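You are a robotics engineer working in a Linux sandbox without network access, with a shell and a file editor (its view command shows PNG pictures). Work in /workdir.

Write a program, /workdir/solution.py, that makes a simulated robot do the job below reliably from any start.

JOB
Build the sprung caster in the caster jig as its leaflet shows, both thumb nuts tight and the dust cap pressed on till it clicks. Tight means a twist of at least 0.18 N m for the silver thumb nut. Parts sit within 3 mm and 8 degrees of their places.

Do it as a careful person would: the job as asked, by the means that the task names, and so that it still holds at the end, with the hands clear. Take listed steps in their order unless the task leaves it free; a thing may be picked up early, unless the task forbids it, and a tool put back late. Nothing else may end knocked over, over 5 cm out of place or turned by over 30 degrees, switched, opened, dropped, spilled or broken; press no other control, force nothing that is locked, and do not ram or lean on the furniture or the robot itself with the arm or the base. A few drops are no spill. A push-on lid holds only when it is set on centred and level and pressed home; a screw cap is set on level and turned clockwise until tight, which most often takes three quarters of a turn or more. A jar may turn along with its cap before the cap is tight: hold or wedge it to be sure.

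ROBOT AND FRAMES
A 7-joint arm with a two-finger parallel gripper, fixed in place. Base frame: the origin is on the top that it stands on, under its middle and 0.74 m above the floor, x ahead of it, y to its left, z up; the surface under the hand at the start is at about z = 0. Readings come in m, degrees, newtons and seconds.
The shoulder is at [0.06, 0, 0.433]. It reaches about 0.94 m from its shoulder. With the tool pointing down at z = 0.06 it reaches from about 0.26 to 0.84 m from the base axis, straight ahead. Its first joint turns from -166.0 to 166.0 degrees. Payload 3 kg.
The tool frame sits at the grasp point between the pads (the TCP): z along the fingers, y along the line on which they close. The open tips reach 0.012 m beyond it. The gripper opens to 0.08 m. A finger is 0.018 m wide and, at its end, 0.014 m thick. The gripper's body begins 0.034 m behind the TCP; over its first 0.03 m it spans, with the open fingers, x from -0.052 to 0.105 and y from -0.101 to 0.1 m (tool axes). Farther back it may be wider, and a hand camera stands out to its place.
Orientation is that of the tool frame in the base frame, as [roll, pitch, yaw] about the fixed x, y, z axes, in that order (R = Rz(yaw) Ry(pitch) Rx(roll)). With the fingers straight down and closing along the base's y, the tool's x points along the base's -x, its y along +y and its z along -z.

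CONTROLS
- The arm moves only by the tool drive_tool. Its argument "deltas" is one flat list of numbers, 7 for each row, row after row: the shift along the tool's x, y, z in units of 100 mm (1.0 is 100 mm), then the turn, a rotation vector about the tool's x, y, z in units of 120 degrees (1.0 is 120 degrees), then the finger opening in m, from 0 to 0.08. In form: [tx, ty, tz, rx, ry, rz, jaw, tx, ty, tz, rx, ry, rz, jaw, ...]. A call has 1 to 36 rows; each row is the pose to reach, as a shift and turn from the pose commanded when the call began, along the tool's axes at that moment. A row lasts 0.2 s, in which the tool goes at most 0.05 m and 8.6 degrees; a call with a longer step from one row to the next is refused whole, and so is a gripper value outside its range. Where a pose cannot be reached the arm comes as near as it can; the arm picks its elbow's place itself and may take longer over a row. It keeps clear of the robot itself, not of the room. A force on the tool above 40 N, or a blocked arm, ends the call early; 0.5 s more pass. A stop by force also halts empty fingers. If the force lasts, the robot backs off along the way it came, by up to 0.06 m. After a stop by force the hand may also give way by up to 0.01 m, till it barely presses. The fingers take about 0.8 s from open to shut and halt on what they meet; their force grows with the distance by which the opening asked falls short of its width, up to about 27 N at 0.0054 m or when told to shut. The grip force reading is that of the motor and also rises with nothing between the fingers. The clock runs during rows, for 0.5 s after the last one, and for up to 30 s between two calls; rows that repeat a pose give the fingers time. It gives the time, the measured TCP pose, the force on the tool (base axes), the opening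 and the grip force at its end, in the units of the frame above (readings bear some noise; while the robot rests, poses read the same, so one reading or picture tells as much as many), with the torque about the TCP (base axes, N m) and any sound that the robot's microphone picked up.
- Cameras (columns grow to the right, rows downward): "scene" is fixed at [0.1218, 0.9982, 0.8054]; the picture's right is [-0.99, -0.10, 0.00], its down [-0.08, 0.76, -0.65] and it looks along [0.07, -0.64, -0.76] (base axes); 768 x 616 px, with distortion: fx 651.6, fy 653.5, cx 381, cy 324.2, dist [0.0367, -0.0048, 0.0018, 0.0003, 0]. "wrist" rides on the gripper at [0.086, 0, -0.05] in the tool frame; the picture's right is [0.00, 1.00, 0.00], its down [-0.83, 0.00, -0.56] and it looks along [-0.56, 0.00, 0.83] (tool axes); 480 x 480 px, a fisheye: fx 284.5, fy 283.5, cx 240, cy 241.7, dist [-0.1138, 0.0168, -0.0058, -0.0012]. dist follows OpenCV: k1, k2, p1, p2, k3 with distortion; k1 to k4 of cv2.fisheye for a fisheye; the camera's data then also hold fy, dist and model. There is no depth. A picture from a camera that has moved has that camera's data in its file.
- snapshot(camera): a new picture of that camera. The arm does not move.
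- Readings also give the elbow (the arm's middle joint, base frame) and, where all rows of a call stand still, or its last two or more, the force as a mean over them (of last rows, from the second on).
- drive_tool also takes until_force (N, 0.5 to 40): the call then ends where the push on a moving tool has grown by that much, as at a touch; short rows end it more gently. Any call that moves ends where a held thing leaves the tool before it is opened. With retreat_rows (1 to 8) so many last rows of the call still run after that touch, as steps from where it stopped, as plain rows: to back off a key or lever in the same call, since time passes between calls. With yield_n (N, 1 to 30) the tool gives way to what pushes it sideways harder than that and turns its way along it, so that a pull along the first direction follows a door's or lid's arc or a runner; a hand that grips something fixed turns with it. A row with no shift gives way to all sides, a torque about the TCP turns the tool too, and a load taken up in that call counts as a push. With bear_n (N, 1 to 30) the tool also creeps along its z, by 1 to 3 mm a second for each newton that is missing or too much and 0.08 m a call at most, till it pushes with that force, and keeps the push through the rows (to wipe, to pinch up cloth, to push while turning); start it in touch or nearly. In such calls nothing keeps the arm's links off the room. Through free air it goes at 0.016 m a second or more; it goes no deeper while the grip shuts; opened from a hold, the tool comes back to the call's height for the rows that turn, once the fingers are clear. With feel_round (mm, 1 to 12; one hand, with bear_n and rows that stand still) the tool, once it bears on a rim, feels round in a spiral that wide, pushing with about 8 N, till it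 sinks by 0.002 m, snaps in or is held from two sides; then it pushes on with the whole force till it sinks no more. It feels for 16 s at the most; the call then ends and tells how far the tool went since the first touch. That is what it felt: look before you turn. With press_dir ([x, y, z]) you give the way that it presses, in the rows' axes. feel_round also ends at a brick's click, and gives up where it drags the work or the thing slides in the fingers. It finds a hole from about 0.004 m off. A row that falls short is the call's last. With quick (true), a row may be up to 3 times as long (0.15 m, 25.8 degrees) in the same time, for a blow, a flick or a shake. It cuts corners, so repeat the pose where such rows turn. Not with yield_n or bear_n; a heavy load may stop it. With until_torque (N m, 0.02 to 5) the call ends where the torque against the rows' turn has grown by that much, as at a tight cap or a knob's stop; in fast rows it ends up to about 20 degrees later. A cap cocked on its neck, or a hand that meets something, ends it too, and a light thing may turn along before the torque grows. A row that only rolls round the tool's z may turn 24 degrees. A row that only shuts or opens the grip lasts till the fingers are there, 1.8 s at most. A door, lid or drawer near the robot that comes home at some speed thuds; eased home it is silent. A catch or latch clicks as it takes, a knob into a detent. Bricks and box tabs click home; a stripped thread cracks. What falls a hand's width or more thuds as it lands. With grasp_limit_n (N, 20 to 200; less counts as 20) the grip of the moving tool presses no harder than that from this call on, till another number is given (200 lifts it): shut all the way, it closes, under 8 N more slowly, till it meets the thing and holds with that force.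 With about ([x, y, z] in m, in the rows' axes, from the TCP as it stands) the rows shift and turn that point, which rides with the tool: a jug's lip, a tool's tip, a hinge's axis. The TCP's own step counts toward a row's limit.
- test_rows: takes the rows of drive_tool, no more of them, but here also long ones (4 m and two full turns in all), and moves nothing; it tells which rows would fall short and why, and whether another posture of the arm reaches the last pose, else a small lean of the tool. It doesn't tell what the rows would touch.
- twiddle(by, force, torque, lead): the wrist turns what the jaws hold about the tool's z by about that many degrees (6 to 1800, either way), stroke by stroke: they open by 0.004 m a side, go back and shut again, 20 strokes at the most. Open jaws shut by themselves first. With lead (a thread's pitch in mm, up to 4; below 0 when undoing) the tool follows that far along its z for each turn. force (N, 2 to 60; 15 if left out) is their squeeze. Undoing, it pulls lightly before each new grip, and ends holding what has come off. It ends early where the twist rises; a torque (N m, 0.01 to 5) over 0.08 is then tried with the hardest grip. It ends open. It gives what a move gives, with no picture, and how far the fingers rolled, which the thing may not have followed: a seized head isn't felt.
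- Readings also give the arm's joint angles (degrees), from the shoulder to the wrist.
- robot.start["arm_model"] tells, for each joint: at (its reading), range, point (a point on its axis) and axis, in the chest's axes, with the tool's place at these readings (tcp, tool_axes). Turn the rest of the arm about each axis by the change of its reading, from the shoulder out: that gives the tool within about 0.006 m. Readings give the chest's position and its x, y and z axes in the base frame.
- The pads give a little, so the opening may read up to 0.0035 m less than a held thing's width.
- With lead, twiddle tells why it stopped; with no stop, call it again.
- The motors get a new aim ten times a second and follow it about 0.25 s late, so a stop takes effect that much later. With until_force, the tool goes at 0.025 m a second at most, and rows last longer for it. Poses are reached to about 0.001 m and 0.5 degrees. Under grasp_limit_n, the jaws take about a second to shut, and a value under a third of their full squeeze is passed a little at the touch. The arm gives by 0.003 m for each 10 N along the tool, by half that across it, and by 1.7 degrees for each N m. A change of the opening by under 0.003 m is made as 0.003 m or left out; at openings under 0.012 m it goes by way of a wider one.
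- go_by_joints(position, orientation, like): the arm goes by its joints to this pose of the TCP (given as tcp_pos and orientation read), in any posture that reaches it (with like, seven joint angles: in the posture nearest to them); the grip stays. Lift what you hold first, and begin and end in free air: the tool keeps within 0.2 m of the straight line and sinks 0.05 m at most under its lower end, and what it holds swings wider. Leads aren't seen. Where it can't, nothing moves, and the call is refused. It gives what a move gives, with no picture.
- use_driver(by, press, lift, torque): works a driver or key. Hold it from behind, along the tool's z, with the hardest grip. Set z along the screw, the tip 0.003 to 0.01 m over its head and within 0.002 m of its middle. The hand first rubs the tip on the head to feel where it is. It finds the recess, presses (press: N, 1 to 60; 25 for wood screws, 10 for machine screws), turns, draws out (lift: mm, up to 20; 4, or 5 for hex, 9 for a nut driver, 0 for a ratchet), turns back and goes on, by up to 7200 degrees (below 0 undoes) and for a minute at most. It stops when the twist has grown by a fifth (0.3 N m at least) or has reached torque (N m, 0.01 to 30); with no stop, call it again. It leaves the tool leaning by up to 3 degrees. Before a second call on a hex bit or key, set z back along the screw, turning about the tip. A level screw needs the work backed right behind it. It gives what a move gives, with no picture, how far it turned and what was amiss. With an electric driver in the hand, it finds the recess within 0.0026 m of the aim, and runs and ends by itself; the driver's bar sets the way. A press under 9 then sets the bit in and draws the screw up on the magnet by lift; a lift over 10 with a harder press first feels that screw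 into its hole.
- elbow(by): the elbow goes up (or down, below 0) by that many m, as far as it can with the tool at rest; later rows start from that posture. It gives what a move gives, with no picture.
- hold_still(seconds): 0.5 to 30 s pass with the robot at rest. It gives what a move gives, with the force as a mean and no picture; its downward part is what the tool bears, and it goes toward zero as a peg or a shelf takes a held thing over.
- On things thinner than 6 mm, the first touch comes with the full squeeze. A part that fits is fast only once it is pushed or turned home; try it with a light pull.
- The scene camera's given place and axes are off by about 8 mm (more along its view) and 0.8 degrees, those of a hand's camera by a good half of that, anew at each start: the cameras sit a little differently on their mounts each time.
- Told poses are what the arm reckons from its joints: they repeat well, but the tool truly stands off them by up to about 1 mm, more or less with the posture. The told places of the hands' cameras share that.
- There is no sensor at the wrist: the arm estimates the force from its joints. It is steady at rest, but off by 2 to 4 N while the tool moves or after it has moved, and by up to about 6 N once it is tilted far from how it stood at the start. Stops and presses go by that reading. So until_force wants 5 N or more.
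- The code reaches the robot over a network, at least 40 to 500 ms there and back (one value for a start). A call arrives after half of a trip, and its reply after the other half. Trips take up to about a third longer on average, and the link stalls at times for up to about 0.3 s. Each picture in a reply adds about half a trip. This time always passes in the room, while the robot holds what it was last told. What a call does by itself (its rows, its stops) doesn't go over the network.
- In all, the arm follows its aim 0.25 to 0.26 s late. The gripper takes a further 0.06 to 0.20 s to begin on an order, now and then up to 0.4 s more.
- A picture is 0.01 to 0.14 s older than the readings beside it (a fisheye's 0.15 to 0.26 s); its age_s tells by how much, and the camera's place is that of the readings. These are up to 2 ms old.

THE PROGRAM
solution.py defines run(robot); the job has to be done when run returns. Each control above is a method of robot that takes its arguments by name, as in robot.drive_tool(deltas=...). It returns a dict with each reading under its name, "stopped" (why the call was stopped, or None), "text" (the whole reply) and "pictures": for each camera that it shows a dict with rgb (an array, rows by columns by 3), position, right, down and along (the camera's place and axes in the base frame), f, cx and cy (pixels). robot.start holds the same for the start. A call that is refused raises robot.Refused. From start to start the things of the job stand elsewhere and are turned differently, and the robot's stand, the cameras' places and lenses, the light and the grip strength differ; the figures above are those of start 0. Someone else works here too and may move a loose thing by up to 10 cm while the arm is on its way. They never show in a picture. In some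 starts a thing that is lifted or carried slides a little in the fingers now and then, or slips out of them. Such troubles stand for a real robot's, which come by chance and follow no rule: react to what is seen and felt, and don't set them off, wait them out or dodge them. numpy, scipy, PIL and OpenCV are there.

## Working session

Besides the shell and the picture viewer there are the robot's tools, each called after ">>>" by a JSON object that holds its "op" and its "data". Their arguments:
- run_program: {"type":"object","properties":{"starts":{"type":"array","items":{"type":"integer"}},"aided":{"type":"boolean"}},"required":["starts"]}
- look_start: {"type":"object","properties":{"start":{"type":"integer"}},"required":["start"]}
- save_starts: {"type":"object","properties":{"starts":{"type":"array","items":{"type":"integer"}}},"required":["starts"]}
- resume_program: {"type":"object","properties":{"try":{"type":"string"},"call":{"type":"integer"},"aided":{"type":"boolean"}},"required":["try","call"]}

Start 0 reads:
clock: 0.0
tcp_pos: [0.4574, 0.1614, 0.2884]
orientation: [-180.0, 0.0, 180.0]
wrist_force: [0.0, 0.0, 0.0]
moment: [0.0, 0.0, 0.0]
gripper_width: 0.0799
gripper_force: 0.1
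joint angles: [19.2, -6.3, 3.0, 150.0, 0.5, 36.3, 21.7]
elbow: [0.1031, 0.0189, 0.7559]
chest position: [0.0, 0.0, 0.4329]
chest axes: [[1.0, -0.0004, 0.0], [0.0004, 1.0, 0.0], [0.0, 0.0, 1.0]]
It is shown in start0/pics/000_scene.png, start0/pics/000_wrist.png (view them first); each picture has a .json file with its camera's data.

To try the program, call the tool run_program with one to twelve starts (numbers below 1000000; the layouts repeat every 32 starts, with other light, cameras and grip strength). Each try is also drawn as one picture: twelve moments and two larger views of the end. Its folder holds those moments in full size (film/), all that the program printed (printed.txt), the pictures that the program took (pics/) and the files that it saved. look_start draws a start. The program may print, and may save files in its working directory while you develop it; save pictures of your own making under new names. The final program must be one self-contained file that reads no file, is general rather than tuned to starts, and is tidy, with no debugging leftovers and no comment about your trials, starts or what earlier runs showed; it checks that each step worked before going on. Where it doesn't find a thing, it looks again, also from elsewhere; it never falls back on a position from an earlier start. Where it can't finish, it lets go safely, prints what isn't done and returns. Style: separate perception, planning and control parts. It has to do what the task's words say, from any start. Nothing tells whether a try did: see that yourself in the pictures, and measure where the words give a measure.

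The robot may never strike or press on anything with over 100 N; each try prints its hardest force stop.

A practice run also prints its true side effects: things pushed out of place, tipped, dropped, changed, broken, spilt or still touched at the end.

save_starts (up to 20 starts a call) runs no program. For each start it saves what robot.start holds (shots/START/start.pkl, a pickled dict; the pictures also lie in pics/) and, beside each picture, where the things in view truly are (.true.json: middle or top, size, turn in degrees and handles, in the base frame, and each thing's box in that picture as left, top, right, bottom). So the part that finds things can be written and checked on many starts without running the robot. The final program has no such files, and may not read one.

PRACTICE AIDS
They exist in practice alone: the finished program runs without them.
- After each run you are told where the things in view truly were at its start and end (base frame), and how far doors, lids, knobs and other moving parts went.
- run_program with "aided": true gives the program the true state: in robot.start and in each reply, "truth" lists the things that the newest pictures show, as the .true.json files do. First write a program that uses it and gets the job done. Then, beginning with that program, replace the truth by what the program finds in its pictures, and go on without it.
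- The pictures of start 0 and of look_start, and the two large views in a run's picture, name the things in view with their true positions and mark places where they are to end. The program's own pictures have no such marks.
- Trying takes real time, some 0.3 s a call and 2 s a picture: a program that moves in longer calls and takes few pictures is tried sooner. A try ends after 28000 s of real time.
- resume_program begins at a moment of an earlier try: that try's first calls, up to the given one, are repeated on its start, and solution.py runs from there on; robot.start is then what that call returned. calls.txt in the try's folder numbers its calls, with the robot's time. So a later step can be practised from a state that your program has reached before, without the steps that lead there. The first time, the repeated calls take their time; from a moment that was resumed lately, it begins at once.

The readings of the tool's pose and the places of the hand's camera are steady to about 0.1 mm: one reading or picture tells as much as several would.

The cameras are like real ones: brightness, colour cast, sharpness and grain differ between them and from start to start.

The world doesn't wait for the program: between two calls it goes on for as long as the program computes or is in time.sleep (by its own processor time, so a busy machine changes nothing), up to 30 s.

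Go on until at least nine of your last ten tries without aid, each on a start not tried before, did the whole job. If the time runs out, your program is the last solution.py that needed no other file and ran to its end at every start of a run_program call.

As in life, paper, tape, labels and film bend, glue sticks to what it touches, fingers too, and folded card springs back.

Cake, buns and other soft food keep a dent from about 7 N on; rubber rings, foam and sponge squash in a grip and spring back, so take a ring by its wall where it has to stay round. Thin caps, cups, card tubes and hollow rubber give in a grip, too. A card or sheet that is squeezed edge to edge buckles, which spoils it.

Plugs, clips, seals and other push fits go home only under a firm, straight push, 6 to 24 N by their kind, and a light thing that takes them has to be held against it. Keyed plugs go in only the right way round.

```bash
cd /workdir; ls -laR . | head -50; cat start0/pics/*.json; nproc; free -g; python3 -V
```

```text
.:
total 16
drwxr-xr-x  4 agent agent 4096 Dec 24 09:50 .
drwxr-xr-x 22 root  root  4096 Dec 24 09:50 ..
drwxr-xr-x  2 agent agent 4096 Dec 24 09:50 pics
drwxr-xr-x  3 agent agent 4096 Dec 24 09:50 start0

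./pics:
total 8
drwxr-xr-x 2 agent agent 4096 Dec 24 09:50 .
drwxr-xr-x 4 agent agent 4096 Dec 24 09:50 ..

./start0:
total 12
drwxr-xr-x 3 agent agent 4096 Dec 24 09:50 .
drwxr-xr-x 4 agent agent 4096 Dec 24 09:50 ..
drwxr-xr-x 2 agent agent 4096 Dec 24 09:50 pics

./start0/pics:
total 896
drwxr-xr-x 2 agent agent   4096 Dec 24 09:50 .
drwxr-xr-x 3 agent agent   4096 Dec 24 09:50 ..
-rw-r--r-- 1 agent agent    276 Jan  1  1970 000_scene.json
-rw-r--r-- 1 agent agent 580063 Jan  1  1970 000_scene.png
-rw-r--r-- 1 agent agent    274 Jan  1  1970 000_wrist.json
-rw-r--r-- 1 agent agent 319477 Jan  1  1970 000_wrist.png
{"position": [0.1218, 0.9982, 0.8054], "right": [-0.9946, -0.1037, 0.0], "down": [-0.0791, 0.7587, -0.6467], "along": [0.067, -0.6432, -0.7628], "f": 651.6, "cx": 381.0, "cy": 324.2, "fy": 653.5, "dist": [0.0367, -0.0048, 0.0018, 0.0003, 0], "model": "radial", "age_s": 0.076}{"position": [0.3709, 0.1606, 0.3383], "right": [-0.0017, 1.0, -0.0009], "down": [0.8267, 0.0019, 0.5625], "along": [0.5625, 0.0002, -0.8268], "f": 284.5, "cx": 240.0, "cy": 241.7, "fy": 283.5, "dist": [-0.1138, 0.0168, -0.0058, -0.0012], "model": "fisheye", "age_s": 0.256}2
               total        used        free      shared  buff/cache   available
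Mem:               3           0           3           0           0           3
Swap:              0           0           0
Python 3.13.15
```

View /workdir/start0/pics/000_scene.png

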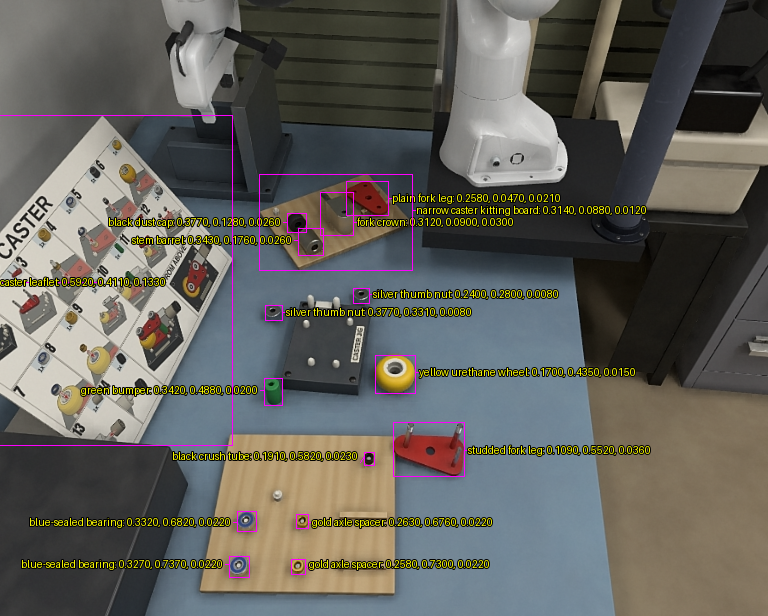

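View /workdir/start0/pics/000_wrist.png

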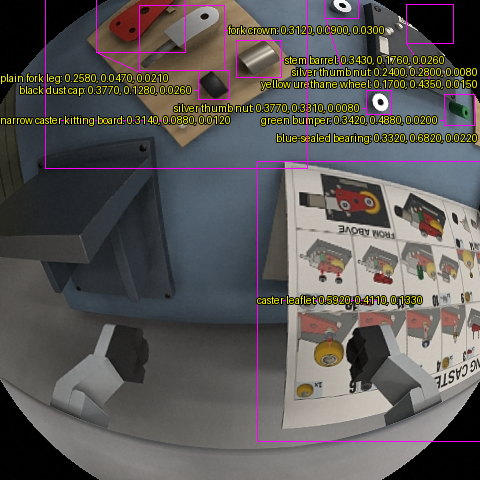

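>>> {"op": "save_starts", "data": {"starts": [0,1,2,3,4,5,6,7,8,9,10,11,12,13,14,15]}}

```text
shots/0: start.pkl, pics/000_scene.true.json, pics/000_wrist.true.json
shots/1: start.pkl, pics/000_scene.true.json, pics/000_wrist.true.json
shots/2: start.pkl, pics/000_scene.true.json, pics/000_wrist.true.json
shots/3: start.pkl, pics/000_scene.true.json, pics/000_wrist.true.json
shots/4: start.pkl, pics/000_scene.true.json, pics/000_wrist.true.json
shots/5: start.pkl, pics/000_scene.true.json, pics/000_wrist.true.json
shots/6: start.pkl, pics/000_scene.true.json, pics/000_wrist.true.json
shots/7: start.pkl, pics/000_scene.true.json, pics/000_wrist.true.json
shots/8: start.pkl, pics/000_scene.true.json, pics/000_wrist.true.json
shots/9: start.pkl, pics/000_scene.true.json, pics/000_wrist.true.json
shots/10: start.pkl, pics/000_scene.true.json, pics/000_wrist.true.json
shots/11: start.pkl, pics/000_scene.true.json, pics/000_wrist.true.json
shots/12: start.pkl, pics/000_scene.true.json, pics/000_wrist.true.json
shots/13: start.pkl, pics/000_scene.true.json, pics/000_wrist.true.json
shots/14: start.pkl, pics/000_scene.true.json, pics/000_wrist.true.json
shots/15: start.pkl, pics/000_scene.true.json, pics/000_wrist.true.json
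```

>>> {"op": "save_starts", "data": {"starts": [16,17,18,19,20,21,22,23,24,25,26,27,28,29,30,31]}}

```text
shots/16: start.pkl, pics/000_scene.true.json, pics/000_wrist.true.json
shots/17: start.pkl, pics/000_scene.true.json, pics/000_wrist.true.json
shots/18: start.pkl, pics/000_scene.true.json, pics/000_wrist.true.json
shots/19: start.pkl, pics/000_scene.true.json, pics/000_wrist.true.json
shots/20: start.pkl, pics/000_scene.true.json, pics/000_wrist.true.json
shots/21: start.pkl, pics/000_scene.true.json, pics/000_wrist.true.json
shots/22: start.pkl, pics/000_scene.true.json, pics/000_wrist.true.json
shots/23: start.pkl, pics/000_scene.true.json, pics/000_wrist.true.json
shots/24: start.pkl, pics/000_scene.true.json, pics/000_wrist.true.json
shots/25: start.pkl, pics/000_scene.true.json, pics/000_wrist.true.json
shots/26: start.pkl, pics/000_scene.true.json, pics/000_wrist.true.json
shots/27: start.pkl, pics/000_scene.true.json, pics/000_wrist.true.json
shots/28: start.pkl, pics/000_scene.true.json, pics/000_wrist.true.json
shots/29: start.pkl, pics/000_scene.true.json, pics/000_wrist.true.json
shots/30: start.pkl, pics/000_scene.true.json, pics/000_wrist.true.json
shots/31: start.pkl, pics/000_scene.true.json, pics/000_wrist.true.json
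```

```bash
cd /workdir; ls -R shots/0; cat shots/0/pics/000_scene.true.json; echo; python3 -c "
import pickle
s=pickle.load(open('shots/0/start.pkl','rb'))
for k,v in s.items():
    if k=='pictures':
        for c,p in v.items():
            print(c,{a:(b if a!='rgb' else b.shape) for a,b in p.items()})
    else: print(k,v)
"; pip list 2>/dev/null
```

```text
shots/0:
pics
start.pkl

shots/0/pics:
000_scene.json
000_scene.png
000_scene.true.json
000_wrist.json
000_wrist.png
000_wrist.true.json
{"time_s": 0.0, "things": [{"name": "studded fork leg", "centre": [0.109, 0.552, 0.036], "size": [0.098, 0.056, 0.063], "yaw": 172.0, "tilt": 6, "foot_top_z": [0.0, 0.073], "box": [393, 422, 464, 476]}, {"name": "plain fork leg", "centre": [0.258, 0.047, 0.021], "size": [0.098, 0.056, 0.006], "yaw": -54.0, "tilt": 0, "foot_top_z": [0.018, 0.024], "box": [346, 181, 388, 215]}, {"name": "gold axle spacer", "centre": [0.258, 0.73, 0.022], "size": [0.014, 0.014, 0.008], "yaw": -85.0, "tilt": 0, "foot_top_z": [0.018, 0.026], "box": [291, 559, 305, 574]}, {"name": "blue-sealed bearing", "centre": [0.327, 0.737, 0.022], "size": [0.021, 0.021, 0.007], "yaw": -85.0, "tilt": 0, "foot_top_z": [0.018, 0.025], "box": [229, 556, 249, 577]}, {"name": "gold axle spacer", "centre": [0.263, 0.676, 0.022], "size": [0.014, 0.014, 0.008], "yaw": -85.0, "tilt": 0, "foot_top_z": [0.018, 0.026], "box": [296, 514, 308, 528]}, {"name": "blue-sealed bearing", "centre": [0.332, 0.682, 0.022], "size": [0.021, 0.021, 0.007], "yaw": -85.0, "tilt": 0, "foot_top_z": [0.018, 0.025], "box": [237, 511, 256, 531]}, {"name": "black crush tube", "centre": [0.191, 0.582, 0.023], "size": [0.013, 0.013, 0.01], "yaw": -85.0, "tilt": 0, "foot_top_z": [0.018, 0.028], "box": [364, 452, 374, 465]}, {"name": "yellow urethane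 wheel", "centre": [0.17, 0.435, 0.015], "size": [0.057, 0.057, 0.03], "yaw": 58.0, "tilt": 0, "foot_top_z": [0.0, 0.03], "box": [375, 355, 415, 393]}, {"name": "green bumper", "centre": [0.342, 0.488, 0.02], "size": [0.021, 0.021, 0.039], "yaw": 100.0, "tilt": 0, "foot_top_z": [0.0, 0.039], "box": [264, 378, 282, 405]}, {"name": "fork crown", "centre": [0.312, 0.09, 0.03], "size": [0.04, 0.03, 0.104], "yaw": 148.0, "tilt": 90, "foot_top_z": [0.01, 0.05], "box": [320, 192, 353, 235]}, {"name": "stem barrel", "centre": [0.343, 0.176, 0.026], "size": [0.031, 0.031, 0.036], "yaw": -68.0, "tilt": 90, "foot_top_z": [0.01, 0.041], "box": [298, 228, 323, 255]}, {"name": "silver thumb nut", "centre": [0.24, 0.28, 0.008], "size": [0.025, 0.025, 0.016], "yaw": -137.0, "tilt": 0, "foot_top_z": [0.0, 0.016], "box": [353, 288, 369, 303]}, {"name": "silver thumb nut", "centre": [0.377, 0.331, 0.008], "size": [0.025, 0.025, 0.016], "yaw": 93.0, "tilt": 0, "foot_top_z": [0.0, 0.016], "box": [265, 305, 282, 320]}, {"name": "black dust cap", "centre": [0.377, 0.128, 0.026], "size": [0.031, 0.031, 0.018], "yaw": 132.0, "tilt": 90, "foot_top_z": [0.01, 0.041], "box": [287, 213, 306, 232]}, {"name": "narrow caster kitting board", "centre": [0.314, 0.088, 0.012], "size": [0.17, 0.23, 0.023], "yaw": -54.0, "tilt": 0, "foot_top_z": [0.0, 0.023], "box": [259, 174, 412, 270]}, {"name": "caster leaflet", "centre": [0.592, 0.411, 0.133], "size": [0.42, 0.193, 0.265], "yaw": -96.0, "tilt": 0, "foot_top_z": [0.0, 0.265], "box": [-29, 115, 232, 445]}]}
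stopped None
text clock: 0.0
tcp_pos: [0.4574, 0.1614, 0.2884]
orientation: [-180.0, 0.0, 180.0]
wrist_force: [0.0, 0.0, 0.0]
moment: [0.0, 0.0, 0.0]
gripper_width: 0.0799
gripper_force: 0.1
joint angles: [19.2, -6.3, 3.0, 150.0, 0.5, 36.3, 21.7]
elbow: [0.1031, 0.0189, 0.7559]
chest position: [0.0, 0.0, 0.4329]
chest axes: [[1.0, -0.0004, 0.0], [0.0004, 1.0, 0.0], [0.0, 0.0, 1.0]]
clock 0.0
tcp_pos [0.4574, 0.1614, 0.2884]
orientation [-180.0, 0.0, 180.0]
wrist_force [0.0, 0.0, 0.0]
moment [0.0, 0.0, 0.0]
gripper_width 0.0799
gripper_force 0.1
joint angles [19.2, -6.3, 3.0, 150.0, 0.5, 36.3, 21.7]
elbow [0.1031, 0.0189, 0.7559]
chest position [0.0, 0.0, 0.4329]
chest axes [[1.0, -0.0004, 0.0], [0.0004, 1.0, 0.0], [0.0, 0.0, 1.0]]
scene {'position': array([0.1218, 0.9982, 0.8054]), 'right': array([-0.9946, -0.1037,  0.    ]), 'down': array([-0.0791,  0.7587, -0.6467]), 'along': array([ 0.067 , -0.6432, -0.7628]), 'f': 651.6, 'cx': 381.0, 'cy': 324.2, 'fy': 653.5, 'dist': array([ 0.0367, -0.0048,  0.0018,  0.0003,  0.    ]), 'model': 'radial', 'age_s': 0.076, 'rgb': (616, 768, 3)}
wrist {'position': array([0.3709, 0.1606, 0.3383]), 'right': array([-1.7e-03,  1.0e+00, -9.0e-04]), 'down': array([0.8267, 0.0019, 0.5625]), 'along': array([ 5.625e-01,  2.000e-04, -8.268e-01]), 'f': 284.5, 'cx': 240.0, 'cy': 241.7, 'fy': 283.5, 'dist': array([-0.1138,  0.0168, -0.0058, -0.0012]), 'model': 'fisheye', 'age_s': 0.256, 'rgb': (480, 480, 3)}
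arm_model {'at': [19.21, -6.33, 2.98, 150.03, 0.54, 36.31, 21.74], 'range': [[-164.0, 164.0], [-99.0, 99.0], [-164.0, 164.0], [6.0, 174.0], [-164.0, 164.0], [-33.0, 179.0], [-209.0, 119.0]], 'point': [[0.06, 0.0, 0.0], [0.06, 0.0, 0.0], [0.0271, -0.0115, 0.3141], [0.103, 0.0195, 0.3232], [0.3756, 0.129, 0.0625], [0.3756, 0.129, 0.0625], [0.4574, 0.1616, -0.0445]], 'axis': [[0.0, 0.0, 1.0], [-0.3291, 0.9443, 0.0], [-0.1041, -0.0363, 0.9939], [-0.3774, 0.926, -0.0057], [0.5499, 0.2191, -0.806], [-0.3704, 0.9289, -0.0002], [-0.0002, -0.0003, -1.0]], 'slides': [False, False, False, False, False, False, False], 'tcp': [0.4573, 0.1616, -0.1445], 'tool_axes': [[-1.0, 0.0, 0.0002], [0.0, 1.0, -0.0003], [-0.0002, -0.0003, -1.0]]}
```

```bash
cd /workdir; mkdir -p dev; cat > dev/mont.py <<'E'
import pickle,sys,numpy as np,cv2
def mont(ims,n,sc=1):
    ims=[cv2.resize(i,None,fx=sc,fy=sc,interpolation=cv2.INTER_AREA if sc<1 else cv2.INTER_CUBIC) for i in ims]
    while len(ims)%n: ims.append(np.zeros_like(ims[0]))
    return np.vstack([np.hstack(ims[i:i+n]) for i in range(0,len(ims),n)])
if __name__=='__main__':
  for k in range(4):
    ims=[]
    for s in range(8*k,8*k+8):
        d=pickle.load(open(f'shots/{s}/start.pkl','rb'))
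        im=d['pictures']['scene']['rgb'][:,:,::-1].copy()
        cv2.putText(im,str(s),(10,40),0,1.2,(0,255,255),2)
        ims.append(im)
    cv2.imwrite(f'dev/m{k}.png',mont(ims,3,0.7))
E
python3 dev/mont.py; which gcc g++ cc; python3 -c "import cv2,scipy,numpy;print(cv2.__version__,scipy.__version__,numpy.__version__)"; python3 -c "import matplotlib"; python3 -c "import numba"; python3 -c "import torch"
```

```text
4.12.0 1.16.1 2.3.5which: no gcc in (/usr/local/sbin:/usr/local/bin:/usr/sbin:/usr/bin:/sbin:/bin)
which: no g++ in (/usr/local/sbin:/usr/local/bin:/usr/sbin:/usr/bin:/sbin:/bin)
which: no cc in (/usr/local/sbin:/usr/local/bin:/usr/sbin:/usr/bin:/sbin:/bin)
Traceback (most recent call last):
  File "<string>", line 1, in <module>
    import matplotlib
ModuleNotFoundError: No module named 'matplotlib'
Traceback (most recent call last):
  File "<string>", line 1, in <module>
    import numba
ModuleNotFoundError: No module named 'numba'
Traceback (most recent call last):
  File "<string>", line 1, in <module>
    import torch
ModuleNotFoundError: No module named 'torch'
```

View /workdir/dev/m0.png

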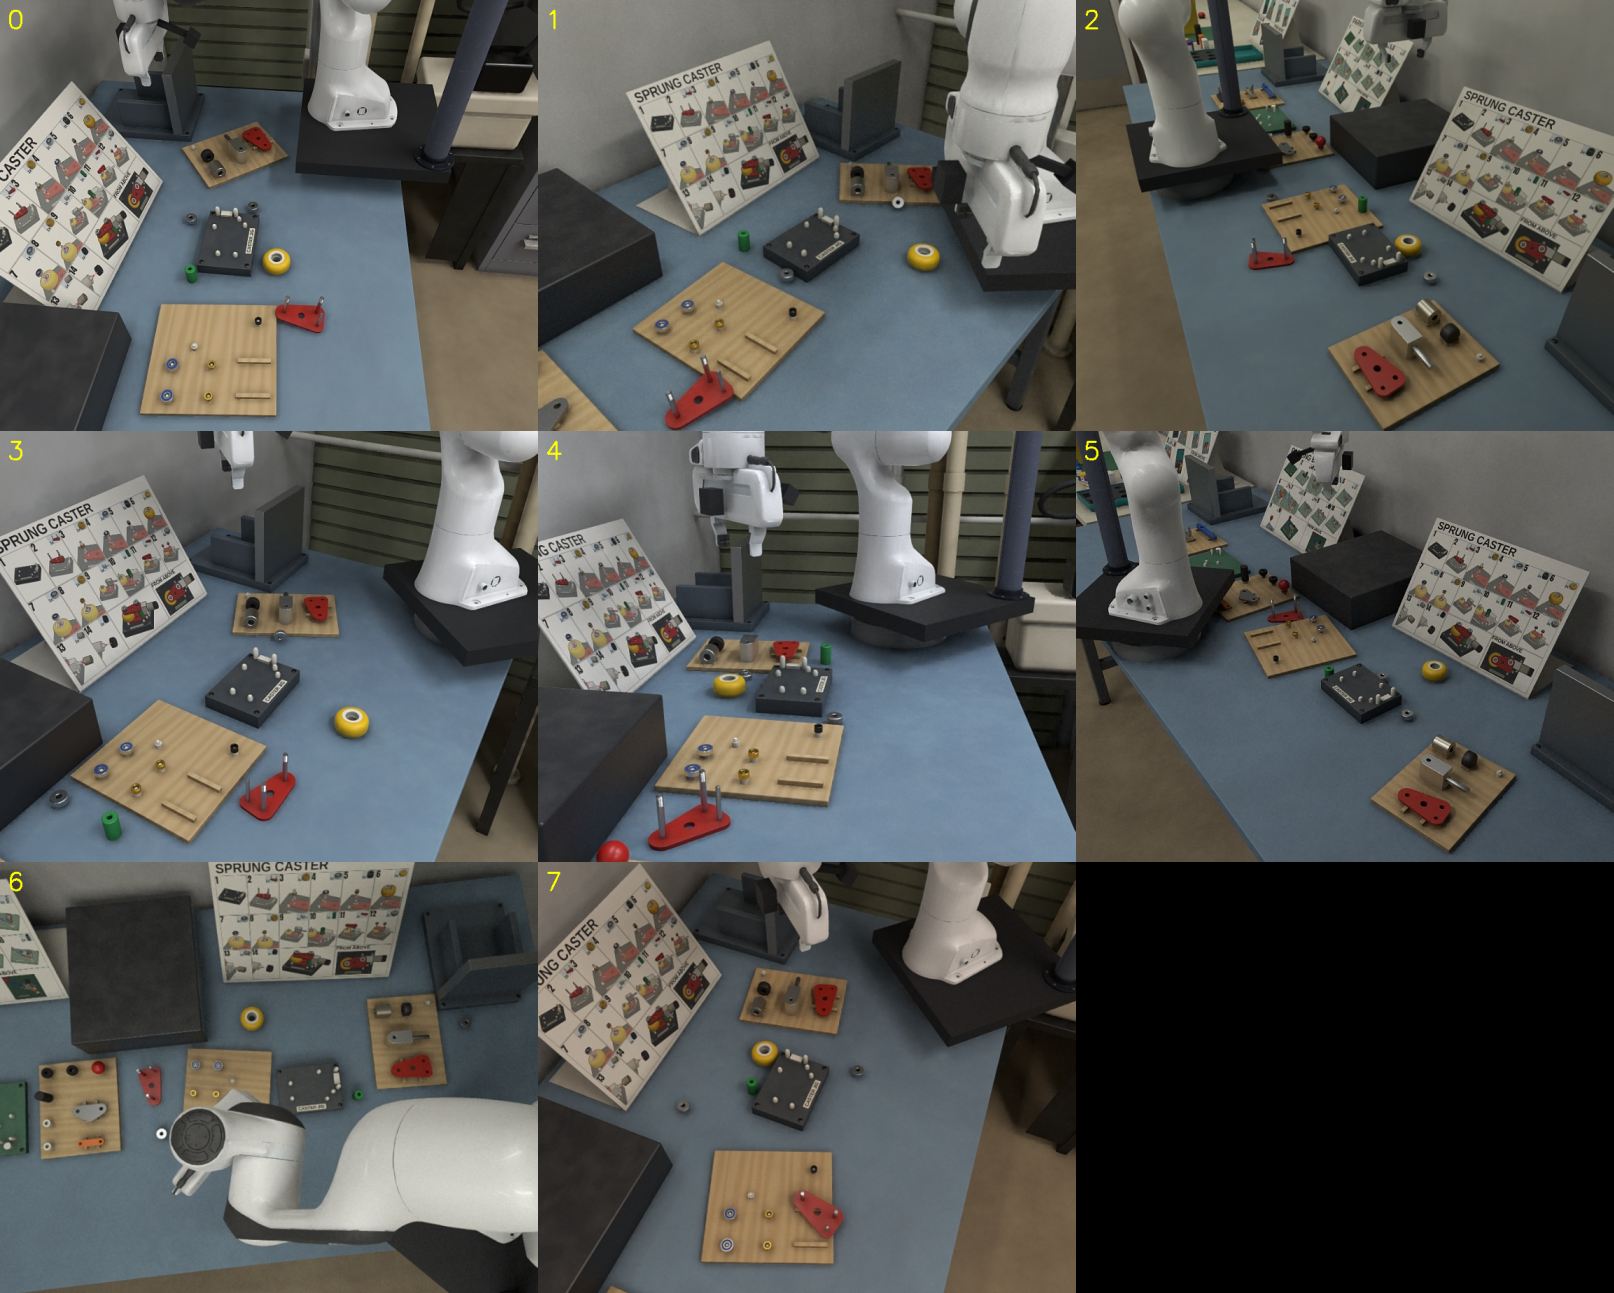

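View /workdir/dev/m1.png

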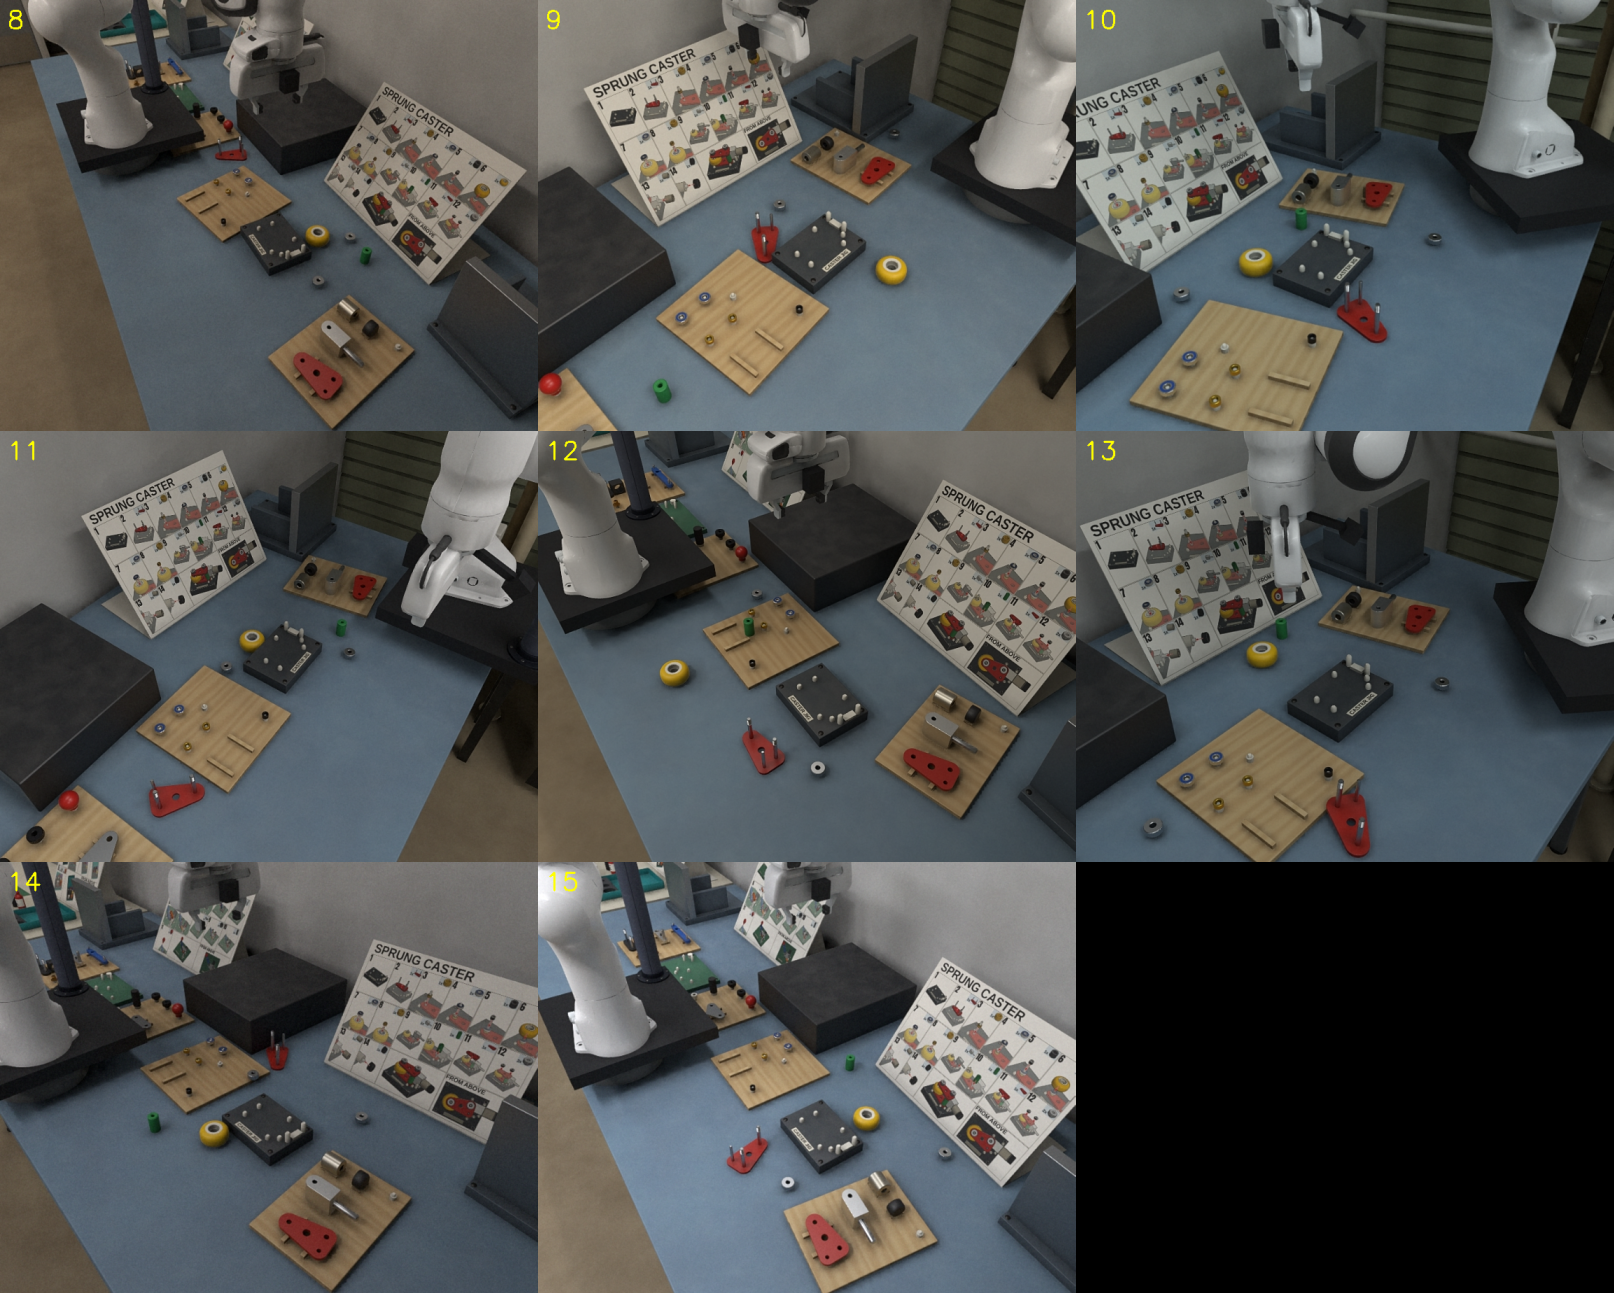

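View /workdir/dev/m2.png

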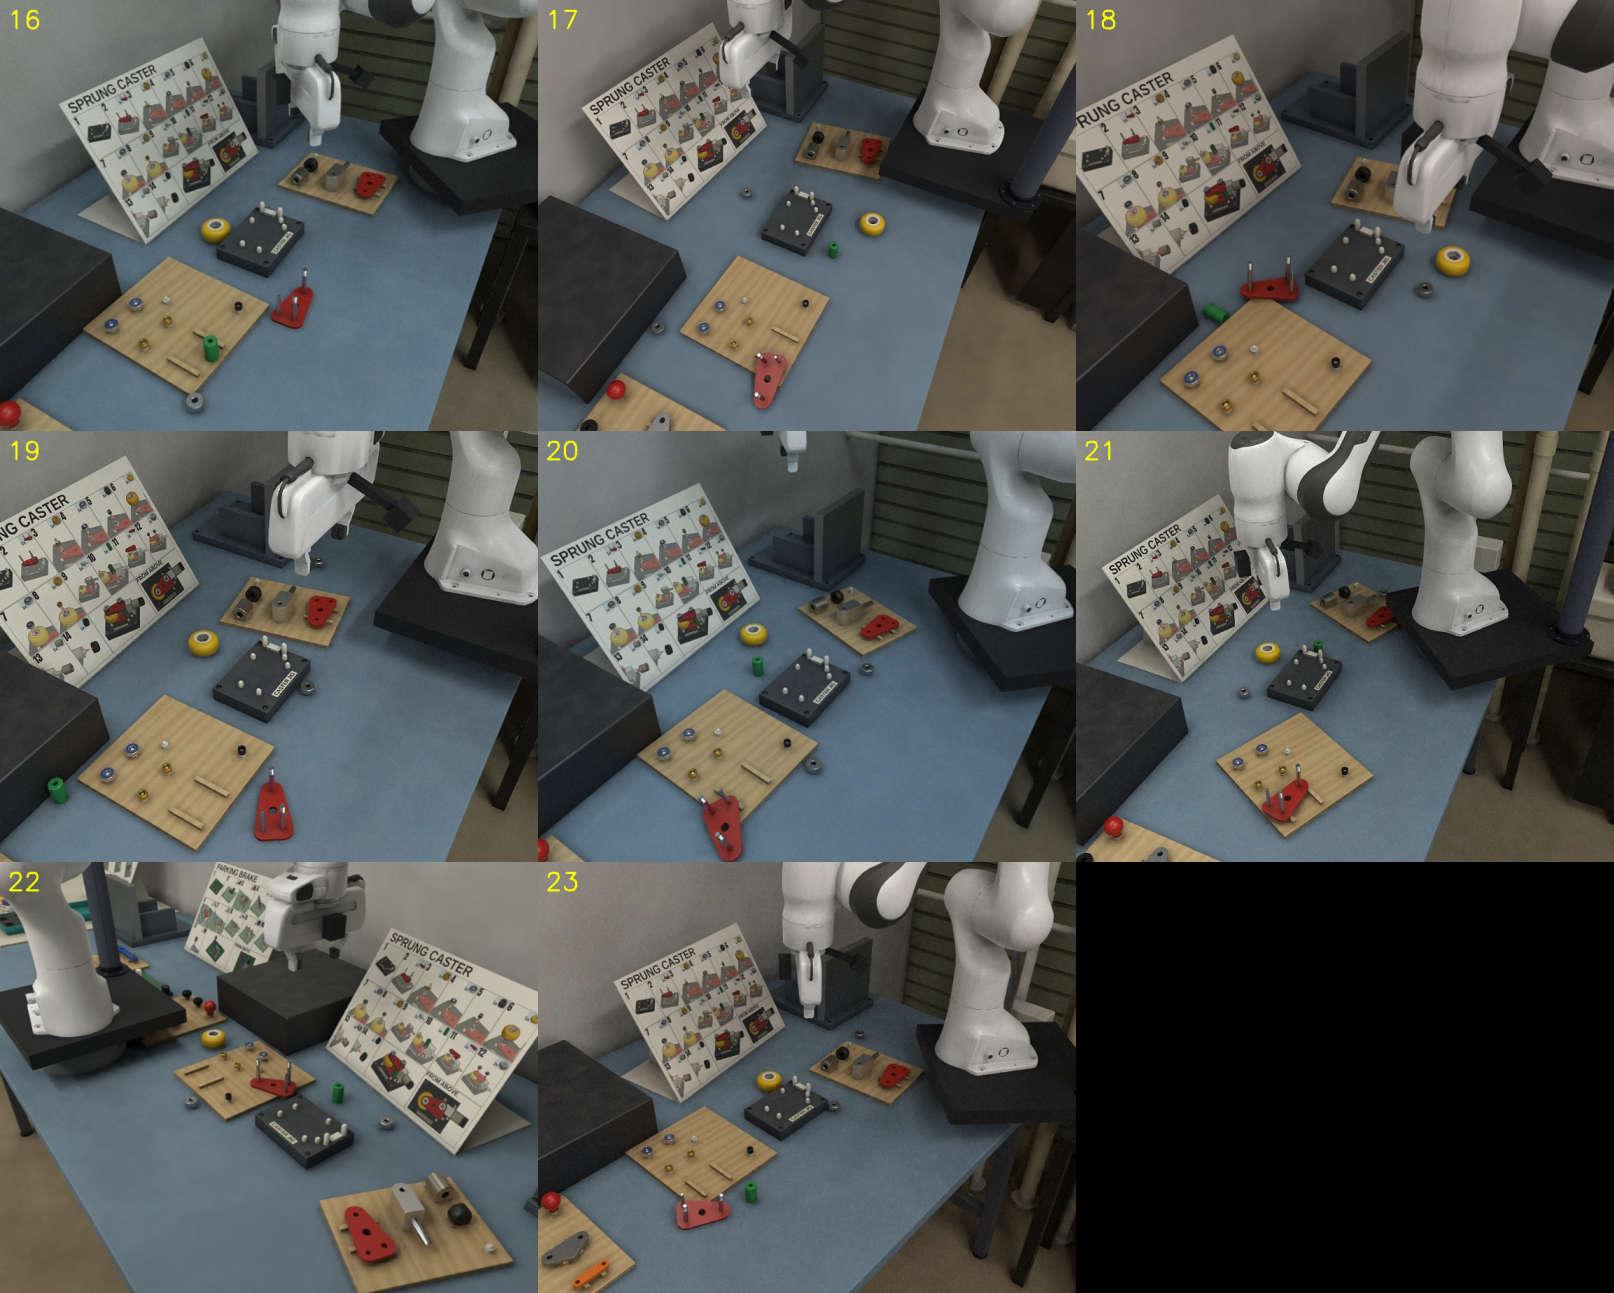

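View /workdir/dev/m3.png

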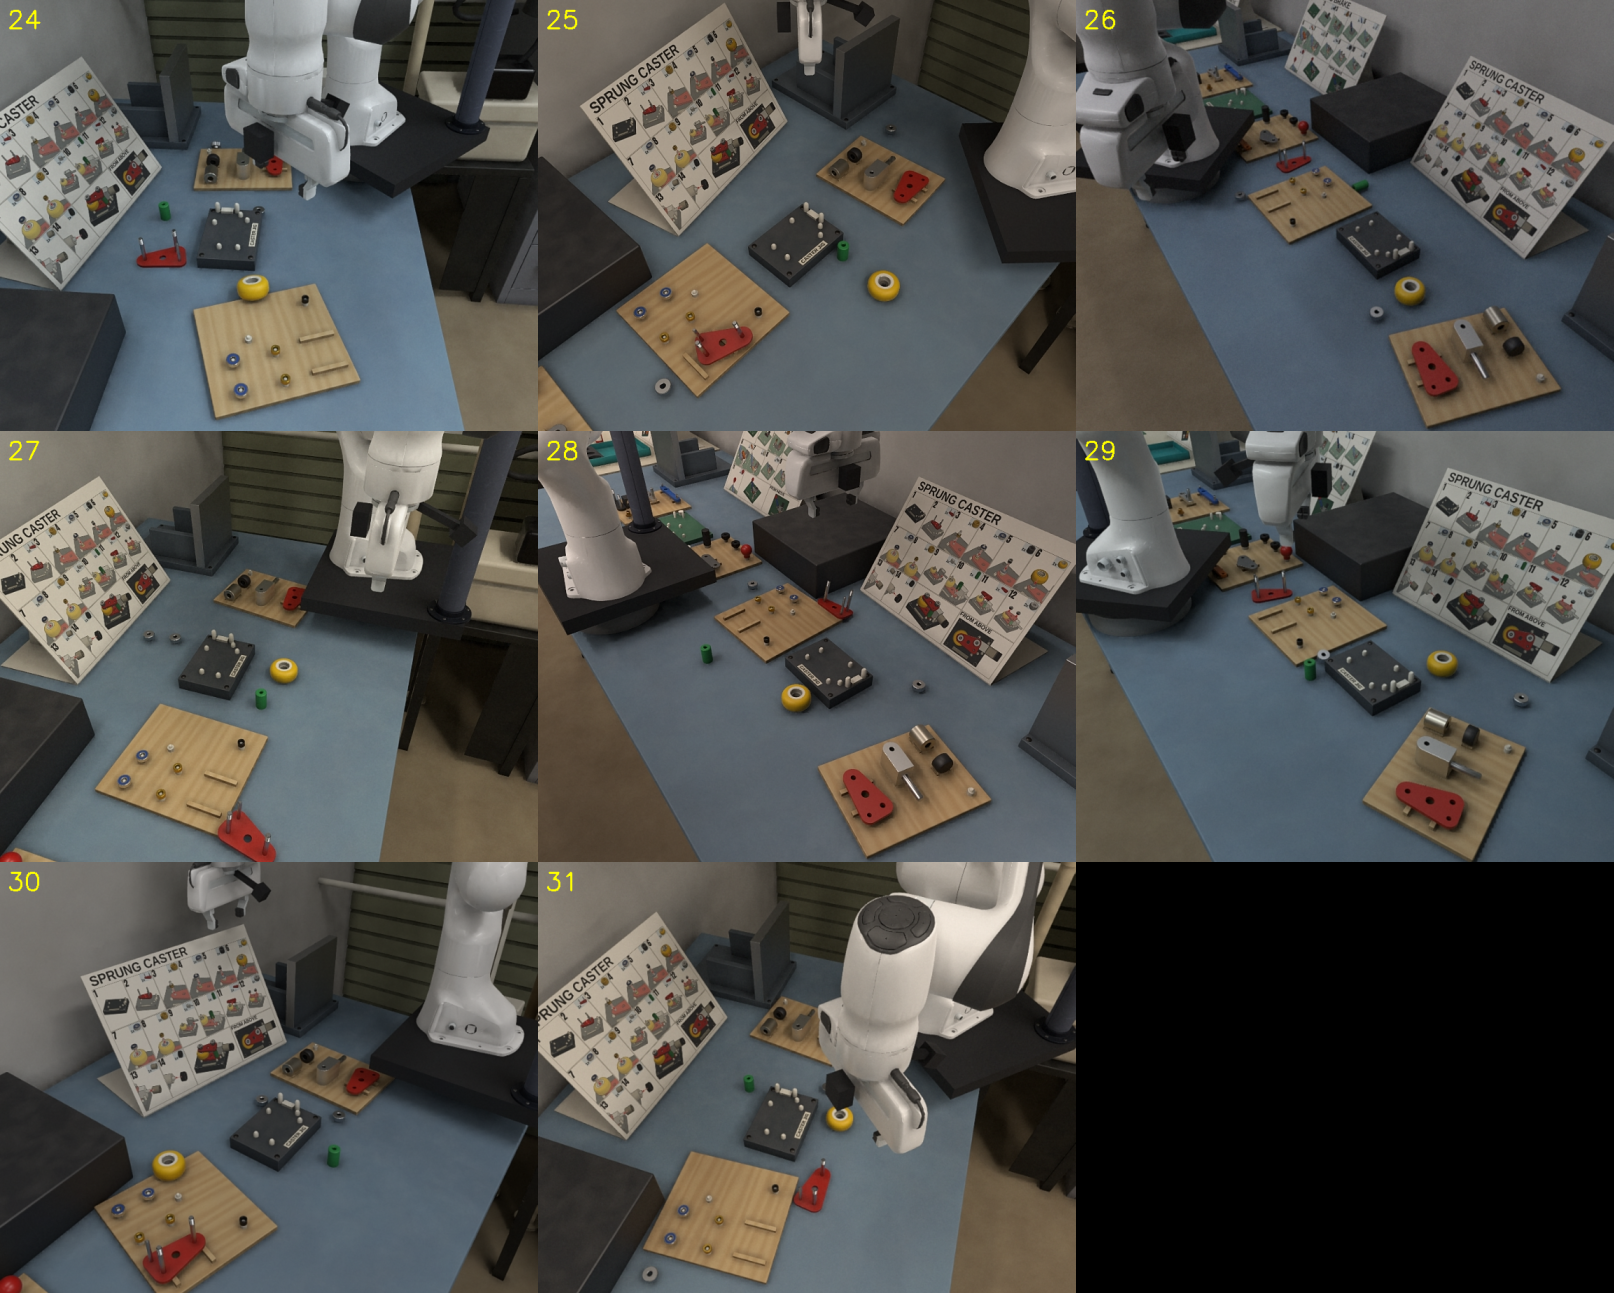

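```bash
cd /workdir; cat > dev/tr.py <<'E'
import json,pickle,numpy as np
def truth(s):
    T={}
    for c in('scene','wrist'):
        for t in json.load(open(f'shots/{s}/pics/000_{c}.true.json'))['things']:
            T[(t['name'],tuple(t['centre']))]=t
    return list(T.values())
if __name__=='__main__':
  from collections import defaultdict
  D=defaultdict(list)
  for s in range(32):
    for t in truth(s): D[t['name']].append((s,t))
  for n in ['studded fork leg','yellow urethane wheel','green bumper','narrow caster kitting board','caster leaflet']:
    print(n,len(D[n]))
    print('  '+'; '.join(f"{s}:{t['centre'][0]:.2f},{t['centre'][1]:.2f},{t['centre'][2]:.3f} y{t['yaw']:.0f} t{t['tilt']}" for s,t in D[n]))
  for n in D: print(n,len(D[n]),D[n][0][1]['size'],sorted(set((t['centre'][2],t['tilt']) for s,t in D[n])))
E
python3 dev/tr.py
```

```text
studded fork leg 32
  0:0.11,0.55,0.036 y172 t6; 1:0.58,0.36,0.037 y-144 t7; 2:0.43,0.09,0.032 y-118 t0; 3:0.54,0.36,0.032 y29 t0; 4:0.73,0.39,0.032 y180 t0; 5:0.30,0.15,0.032 y17 t0; 6:0.75,0.28,0.032 y-44 t0; 7:0.53,0.42,0.049 y113 t10; 8:0.16,0.29,0.032 y63 t0; 9:0.50,-0.28,0.032 y-138 t0; 10:0.45,0.29,0.032 y-78 t0; 11:0.25,0.78,0.032 y45 t0; 12:0.58,0.08,0.032 y-3 t0; 13:0.49,0.34,0.037 y-87 t7; 14:0.32,0.46,0.032 y134 t0; 15:0.47,0.13,0.032 y-76 t0; 16:0.49,0.29,0.032 y41 t0; 17:0.16,0.76,0.042 y-81 t14; 18:0.37,0.51,0.039 y-143 t10; 19:0.12,0.61,0.032 y119 t0; 20:0.66,0.37,0.038 y-86 t16; 21:0.53,0.33,0.050 y29 t0; 22:0.41,0.27,0.042 y28 t0; 23:0.63,0.39,0.036 y4 t17; 24:0.57,-0.01,0.032 y144 t0; 25:0.64,0.34,0.049 y9 t9; 26:0.29,0.12,0.032 y-140 t0; 27:0.08,0.74,0.037 y-26 t6; 28:0.34,0.44,0.037 y4 t13; 29:0.28,0.10,0.032 y-165 t0; 30:0.18,0.77,0.050 y72 t0; 31:0.48,0.25,0.032 y33 t0
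yellow urethane wheel 32
  0:0.17,0.43,0.015 y58 t0; 1:0.20,0.06,0.015 y19 t0; 2:0.53,0.37,0.015 y53 t0; 3:0.37,0.25,0.015 y-67 t0; 4:0.49,0.07,0.015 y101 t0; 5:0.71,-0.06,0.015 y-27 t0; 6:0.66,-0.00,0.015 y69 t0; 7:0.49,0.04,0.015 y76 t0; 8:0.59,0.33,0.015 y80 t0; 9:0.38,-0.04,0.015 y-5 t0; 10:0.59,0.12,0.015 y1 t0; 11:0.36,0.39,0.015 y-135 t0; 12:0.32,0.02,0.015 y88 t0; 13:0.61,-0.06,0.015 y-174 t0; 14:0.45,0.18,0.015 y-179 t0; 15:0.53,0.39,0.015 y-109 t0; 16:0.59,0.06,0.015 y15 t0; 17:0.12,0.32,0.015 y154 t0; 18:0.14,0.30,0.015 y-154 t0; 19:0.43,0.37,0.015 y99 t0; 20:0.55,-0.11,0.015 y98 t0; 21:0.46,-0.11,0.015 y55 t0; 22:0.17,0.27,0.015 y140 t0; 23:0.51,-0.02,0.015 y-33 t0; 24:0.49,0.19,0.022 y160 t21; 25:0.35,0.22,0.015 y-134 t0; 26:0.64,-0.29,0.015 y-65 t0; 27:0.14,0.37,0.015 y171 t0; 28:0.53,0.18,0.015 y178 t0; 29:0.68,-0.11,0.015 y83 t0; 30:0.33,0.64,0.025 y162 t0; 31:0.36,0.13,0.015 y73 t0
green bumper 32
  0:0.34,0.49,0.020 y100 t0; 1:0.53,-0.00,0.020 y20 t0; 2:0.35,0.34,0.030 y35 t0; 3:0.77,0.37,0.020 y3 t0; 4:0.26,0.06,0.020 y164 t0; 5:0.47,-0.12,0.020 y-169 t0; 6:0.34,-0.01,0.020 y98 t0; 7:0.55,0.12,0.020 y176 t0; 8:0.70,0.39,0.020 y-64 t0; 9:0.83,-0.15,0.020 y-23 t0; 10:0.48,0.00,0.020 y164 t0; 11:0.21,0.24,0.020 y163 t0; 12:0.30,0.21,0.030 y-2 t0; 13:0.57,-0.14,0.020 y-25 t0; 14:0.35,0.11,0.020 y-110 t0; 15:0.36,0.47,0.020 y55 t0; 16:0.66,0.36,0.030 y-126 t0; 17:0.17,0.44,0.020 y161 t0; 18:0.41,0.60,0.011 y91 t90; 19:0.41,0.75,0.020 y-91 t0; 20:0.56,0.01,0.020 y56 t0; 21:0.34,-0.08,0.020 y166 t0; 22:0.52,0.35,0.020 y11 t0; 23:0.55,0.34,0.020 y42 t0; 24:0.50,-0.11,0.020 y31 t0; 25:0.42,0.14,0.020 y-112 t0; 26:0.48,0.04,0.011 y-45 t90; 27:0.16,0.46,0.020 y-100 t0; 28:0.32,0.10,0.020 y31 t0; 29:0.44,-0.17,0.020 y138 t0; 30:0.10,0.44,0.020 y-121 t0; 31:0.50,-0.04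,0.020 y154 t0
narrow caster kitting board 13
  0:0.31,0.09,0.012 y-54 t0; 3:0.38,-0.13,0.012 y-106 t0; 4:0.37,-0.06,0.012 y-132 t0; 7:0.37,-0.08,0.012 y-124 t0; 9:0.18,-0.32,0.012 y-177 t0; 10:0.38,-0.09,0.012 y-122 t0; 16:0.28,-0.05,0.012 y-136 t0; 17:0.28,0.10,0.012 y-81 t0; 20:0.31,-0.14,0.012 y-153 t0; 23:0.27,-0.07,0.012 y-129 t0; 25:0.32,-0.07,0.012 y-131 t0; 29:0.70,-0.36,0.012 y-23 t0; 30:0.24,0.20,0.012 y-94 t0
caster leaflet 14
  0:0.59,0.41,0.133 y-96 t0; 2:0.54,0.62,0.133 y13 t0; 3:0.75,-0.18,0.133 y-133 t0; 8:0.61,0.57,0.133 y0 t0; 9:0.41,-0.56,0.133 y178 t0; 10:0.71,-0.12,0.133 y-136 t0; 13:0.70,-0.21,0.133 y-138 t0; 17:0.64,0.30,0.133 y-96 t0; 20:0.73,-0.18,0.133 y-131 t0; 21:0.58,-0.30,0.133 y-136 t0; 22:0.57,0.53,0.133 y-9 t0; 25:0.72,-0.15,0.133 y-122 t0; 28:0.52,0.63,0.133 y-2 t0; 30:0.54,0.33,0.133 y-101 t0
studded fork leg 32 [0.098, 0.056, 0.063] [(0.032, 0), (0.036, 6), (0.036, 17), (0.037, 6), (0.037, 7), (0.037, 13), (0.038, 16), (0.039, 10), (0.042, 0), (0.042, 14), (0.049, 9), (0.049, 10), (0.05, 0)]
plain fork leg 32 [0.098, 0.056, 0.006] [(0.021, 0)]
gold axle spacer 64 [0.014, 0.014, 0.008] [(0.022, 0)]
blue-sealed bearing 64 [0.021, 0.021, 0.007] [(0.022, 0)]
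black crush tube 32 [0.013, 0.013, 0.01] [(0.023, 0)]
yellow urethane wheel 32 [0.057, 0.057, 0.03] [(0.015, 0), (0.022, 21), (0.025, 0)]
green bumper 32 [0.021, 0.021, 0.039] [(0.011, 90), (0.02, 0), (0.03, 0)]
fork crown 32 [0.04, 0.03, 0.104] [(0.03, 90)]
stem barrel 32 [0.031, 0.031, 0.036] [(0.026, 90)]
silver thumb nut 64 [0.025, 0.025, 0.016] [(0.008, 0), (0.008, 180), (0.01, 17), (0.012, 53), (0.012, 54), (0.013, 90), (0.018, 0)]
black dust cap 32 [0.031, 0.031, 0.018] [(0.026, 90)]
narrow caster kitting board 13 [0.17, 0.23, 0.023] [(0.012, 0)]
caster leaflet 14 [0.42, 0.193, 0.265] [(0.133, 0)]
wide caster kitting board 18 [0.21, 0.23, 0.023] [(0.012, 0)]
red ball grip 5 [0.032, 0.03, 0.037] [(0.037, 0)]
black thumb nut 1 [0.025, 0.025, 0.016] [(0.026, 0)]
orange toggle link 1 [0.062, 0.016, 0.007] [(0.022, 0)]
```

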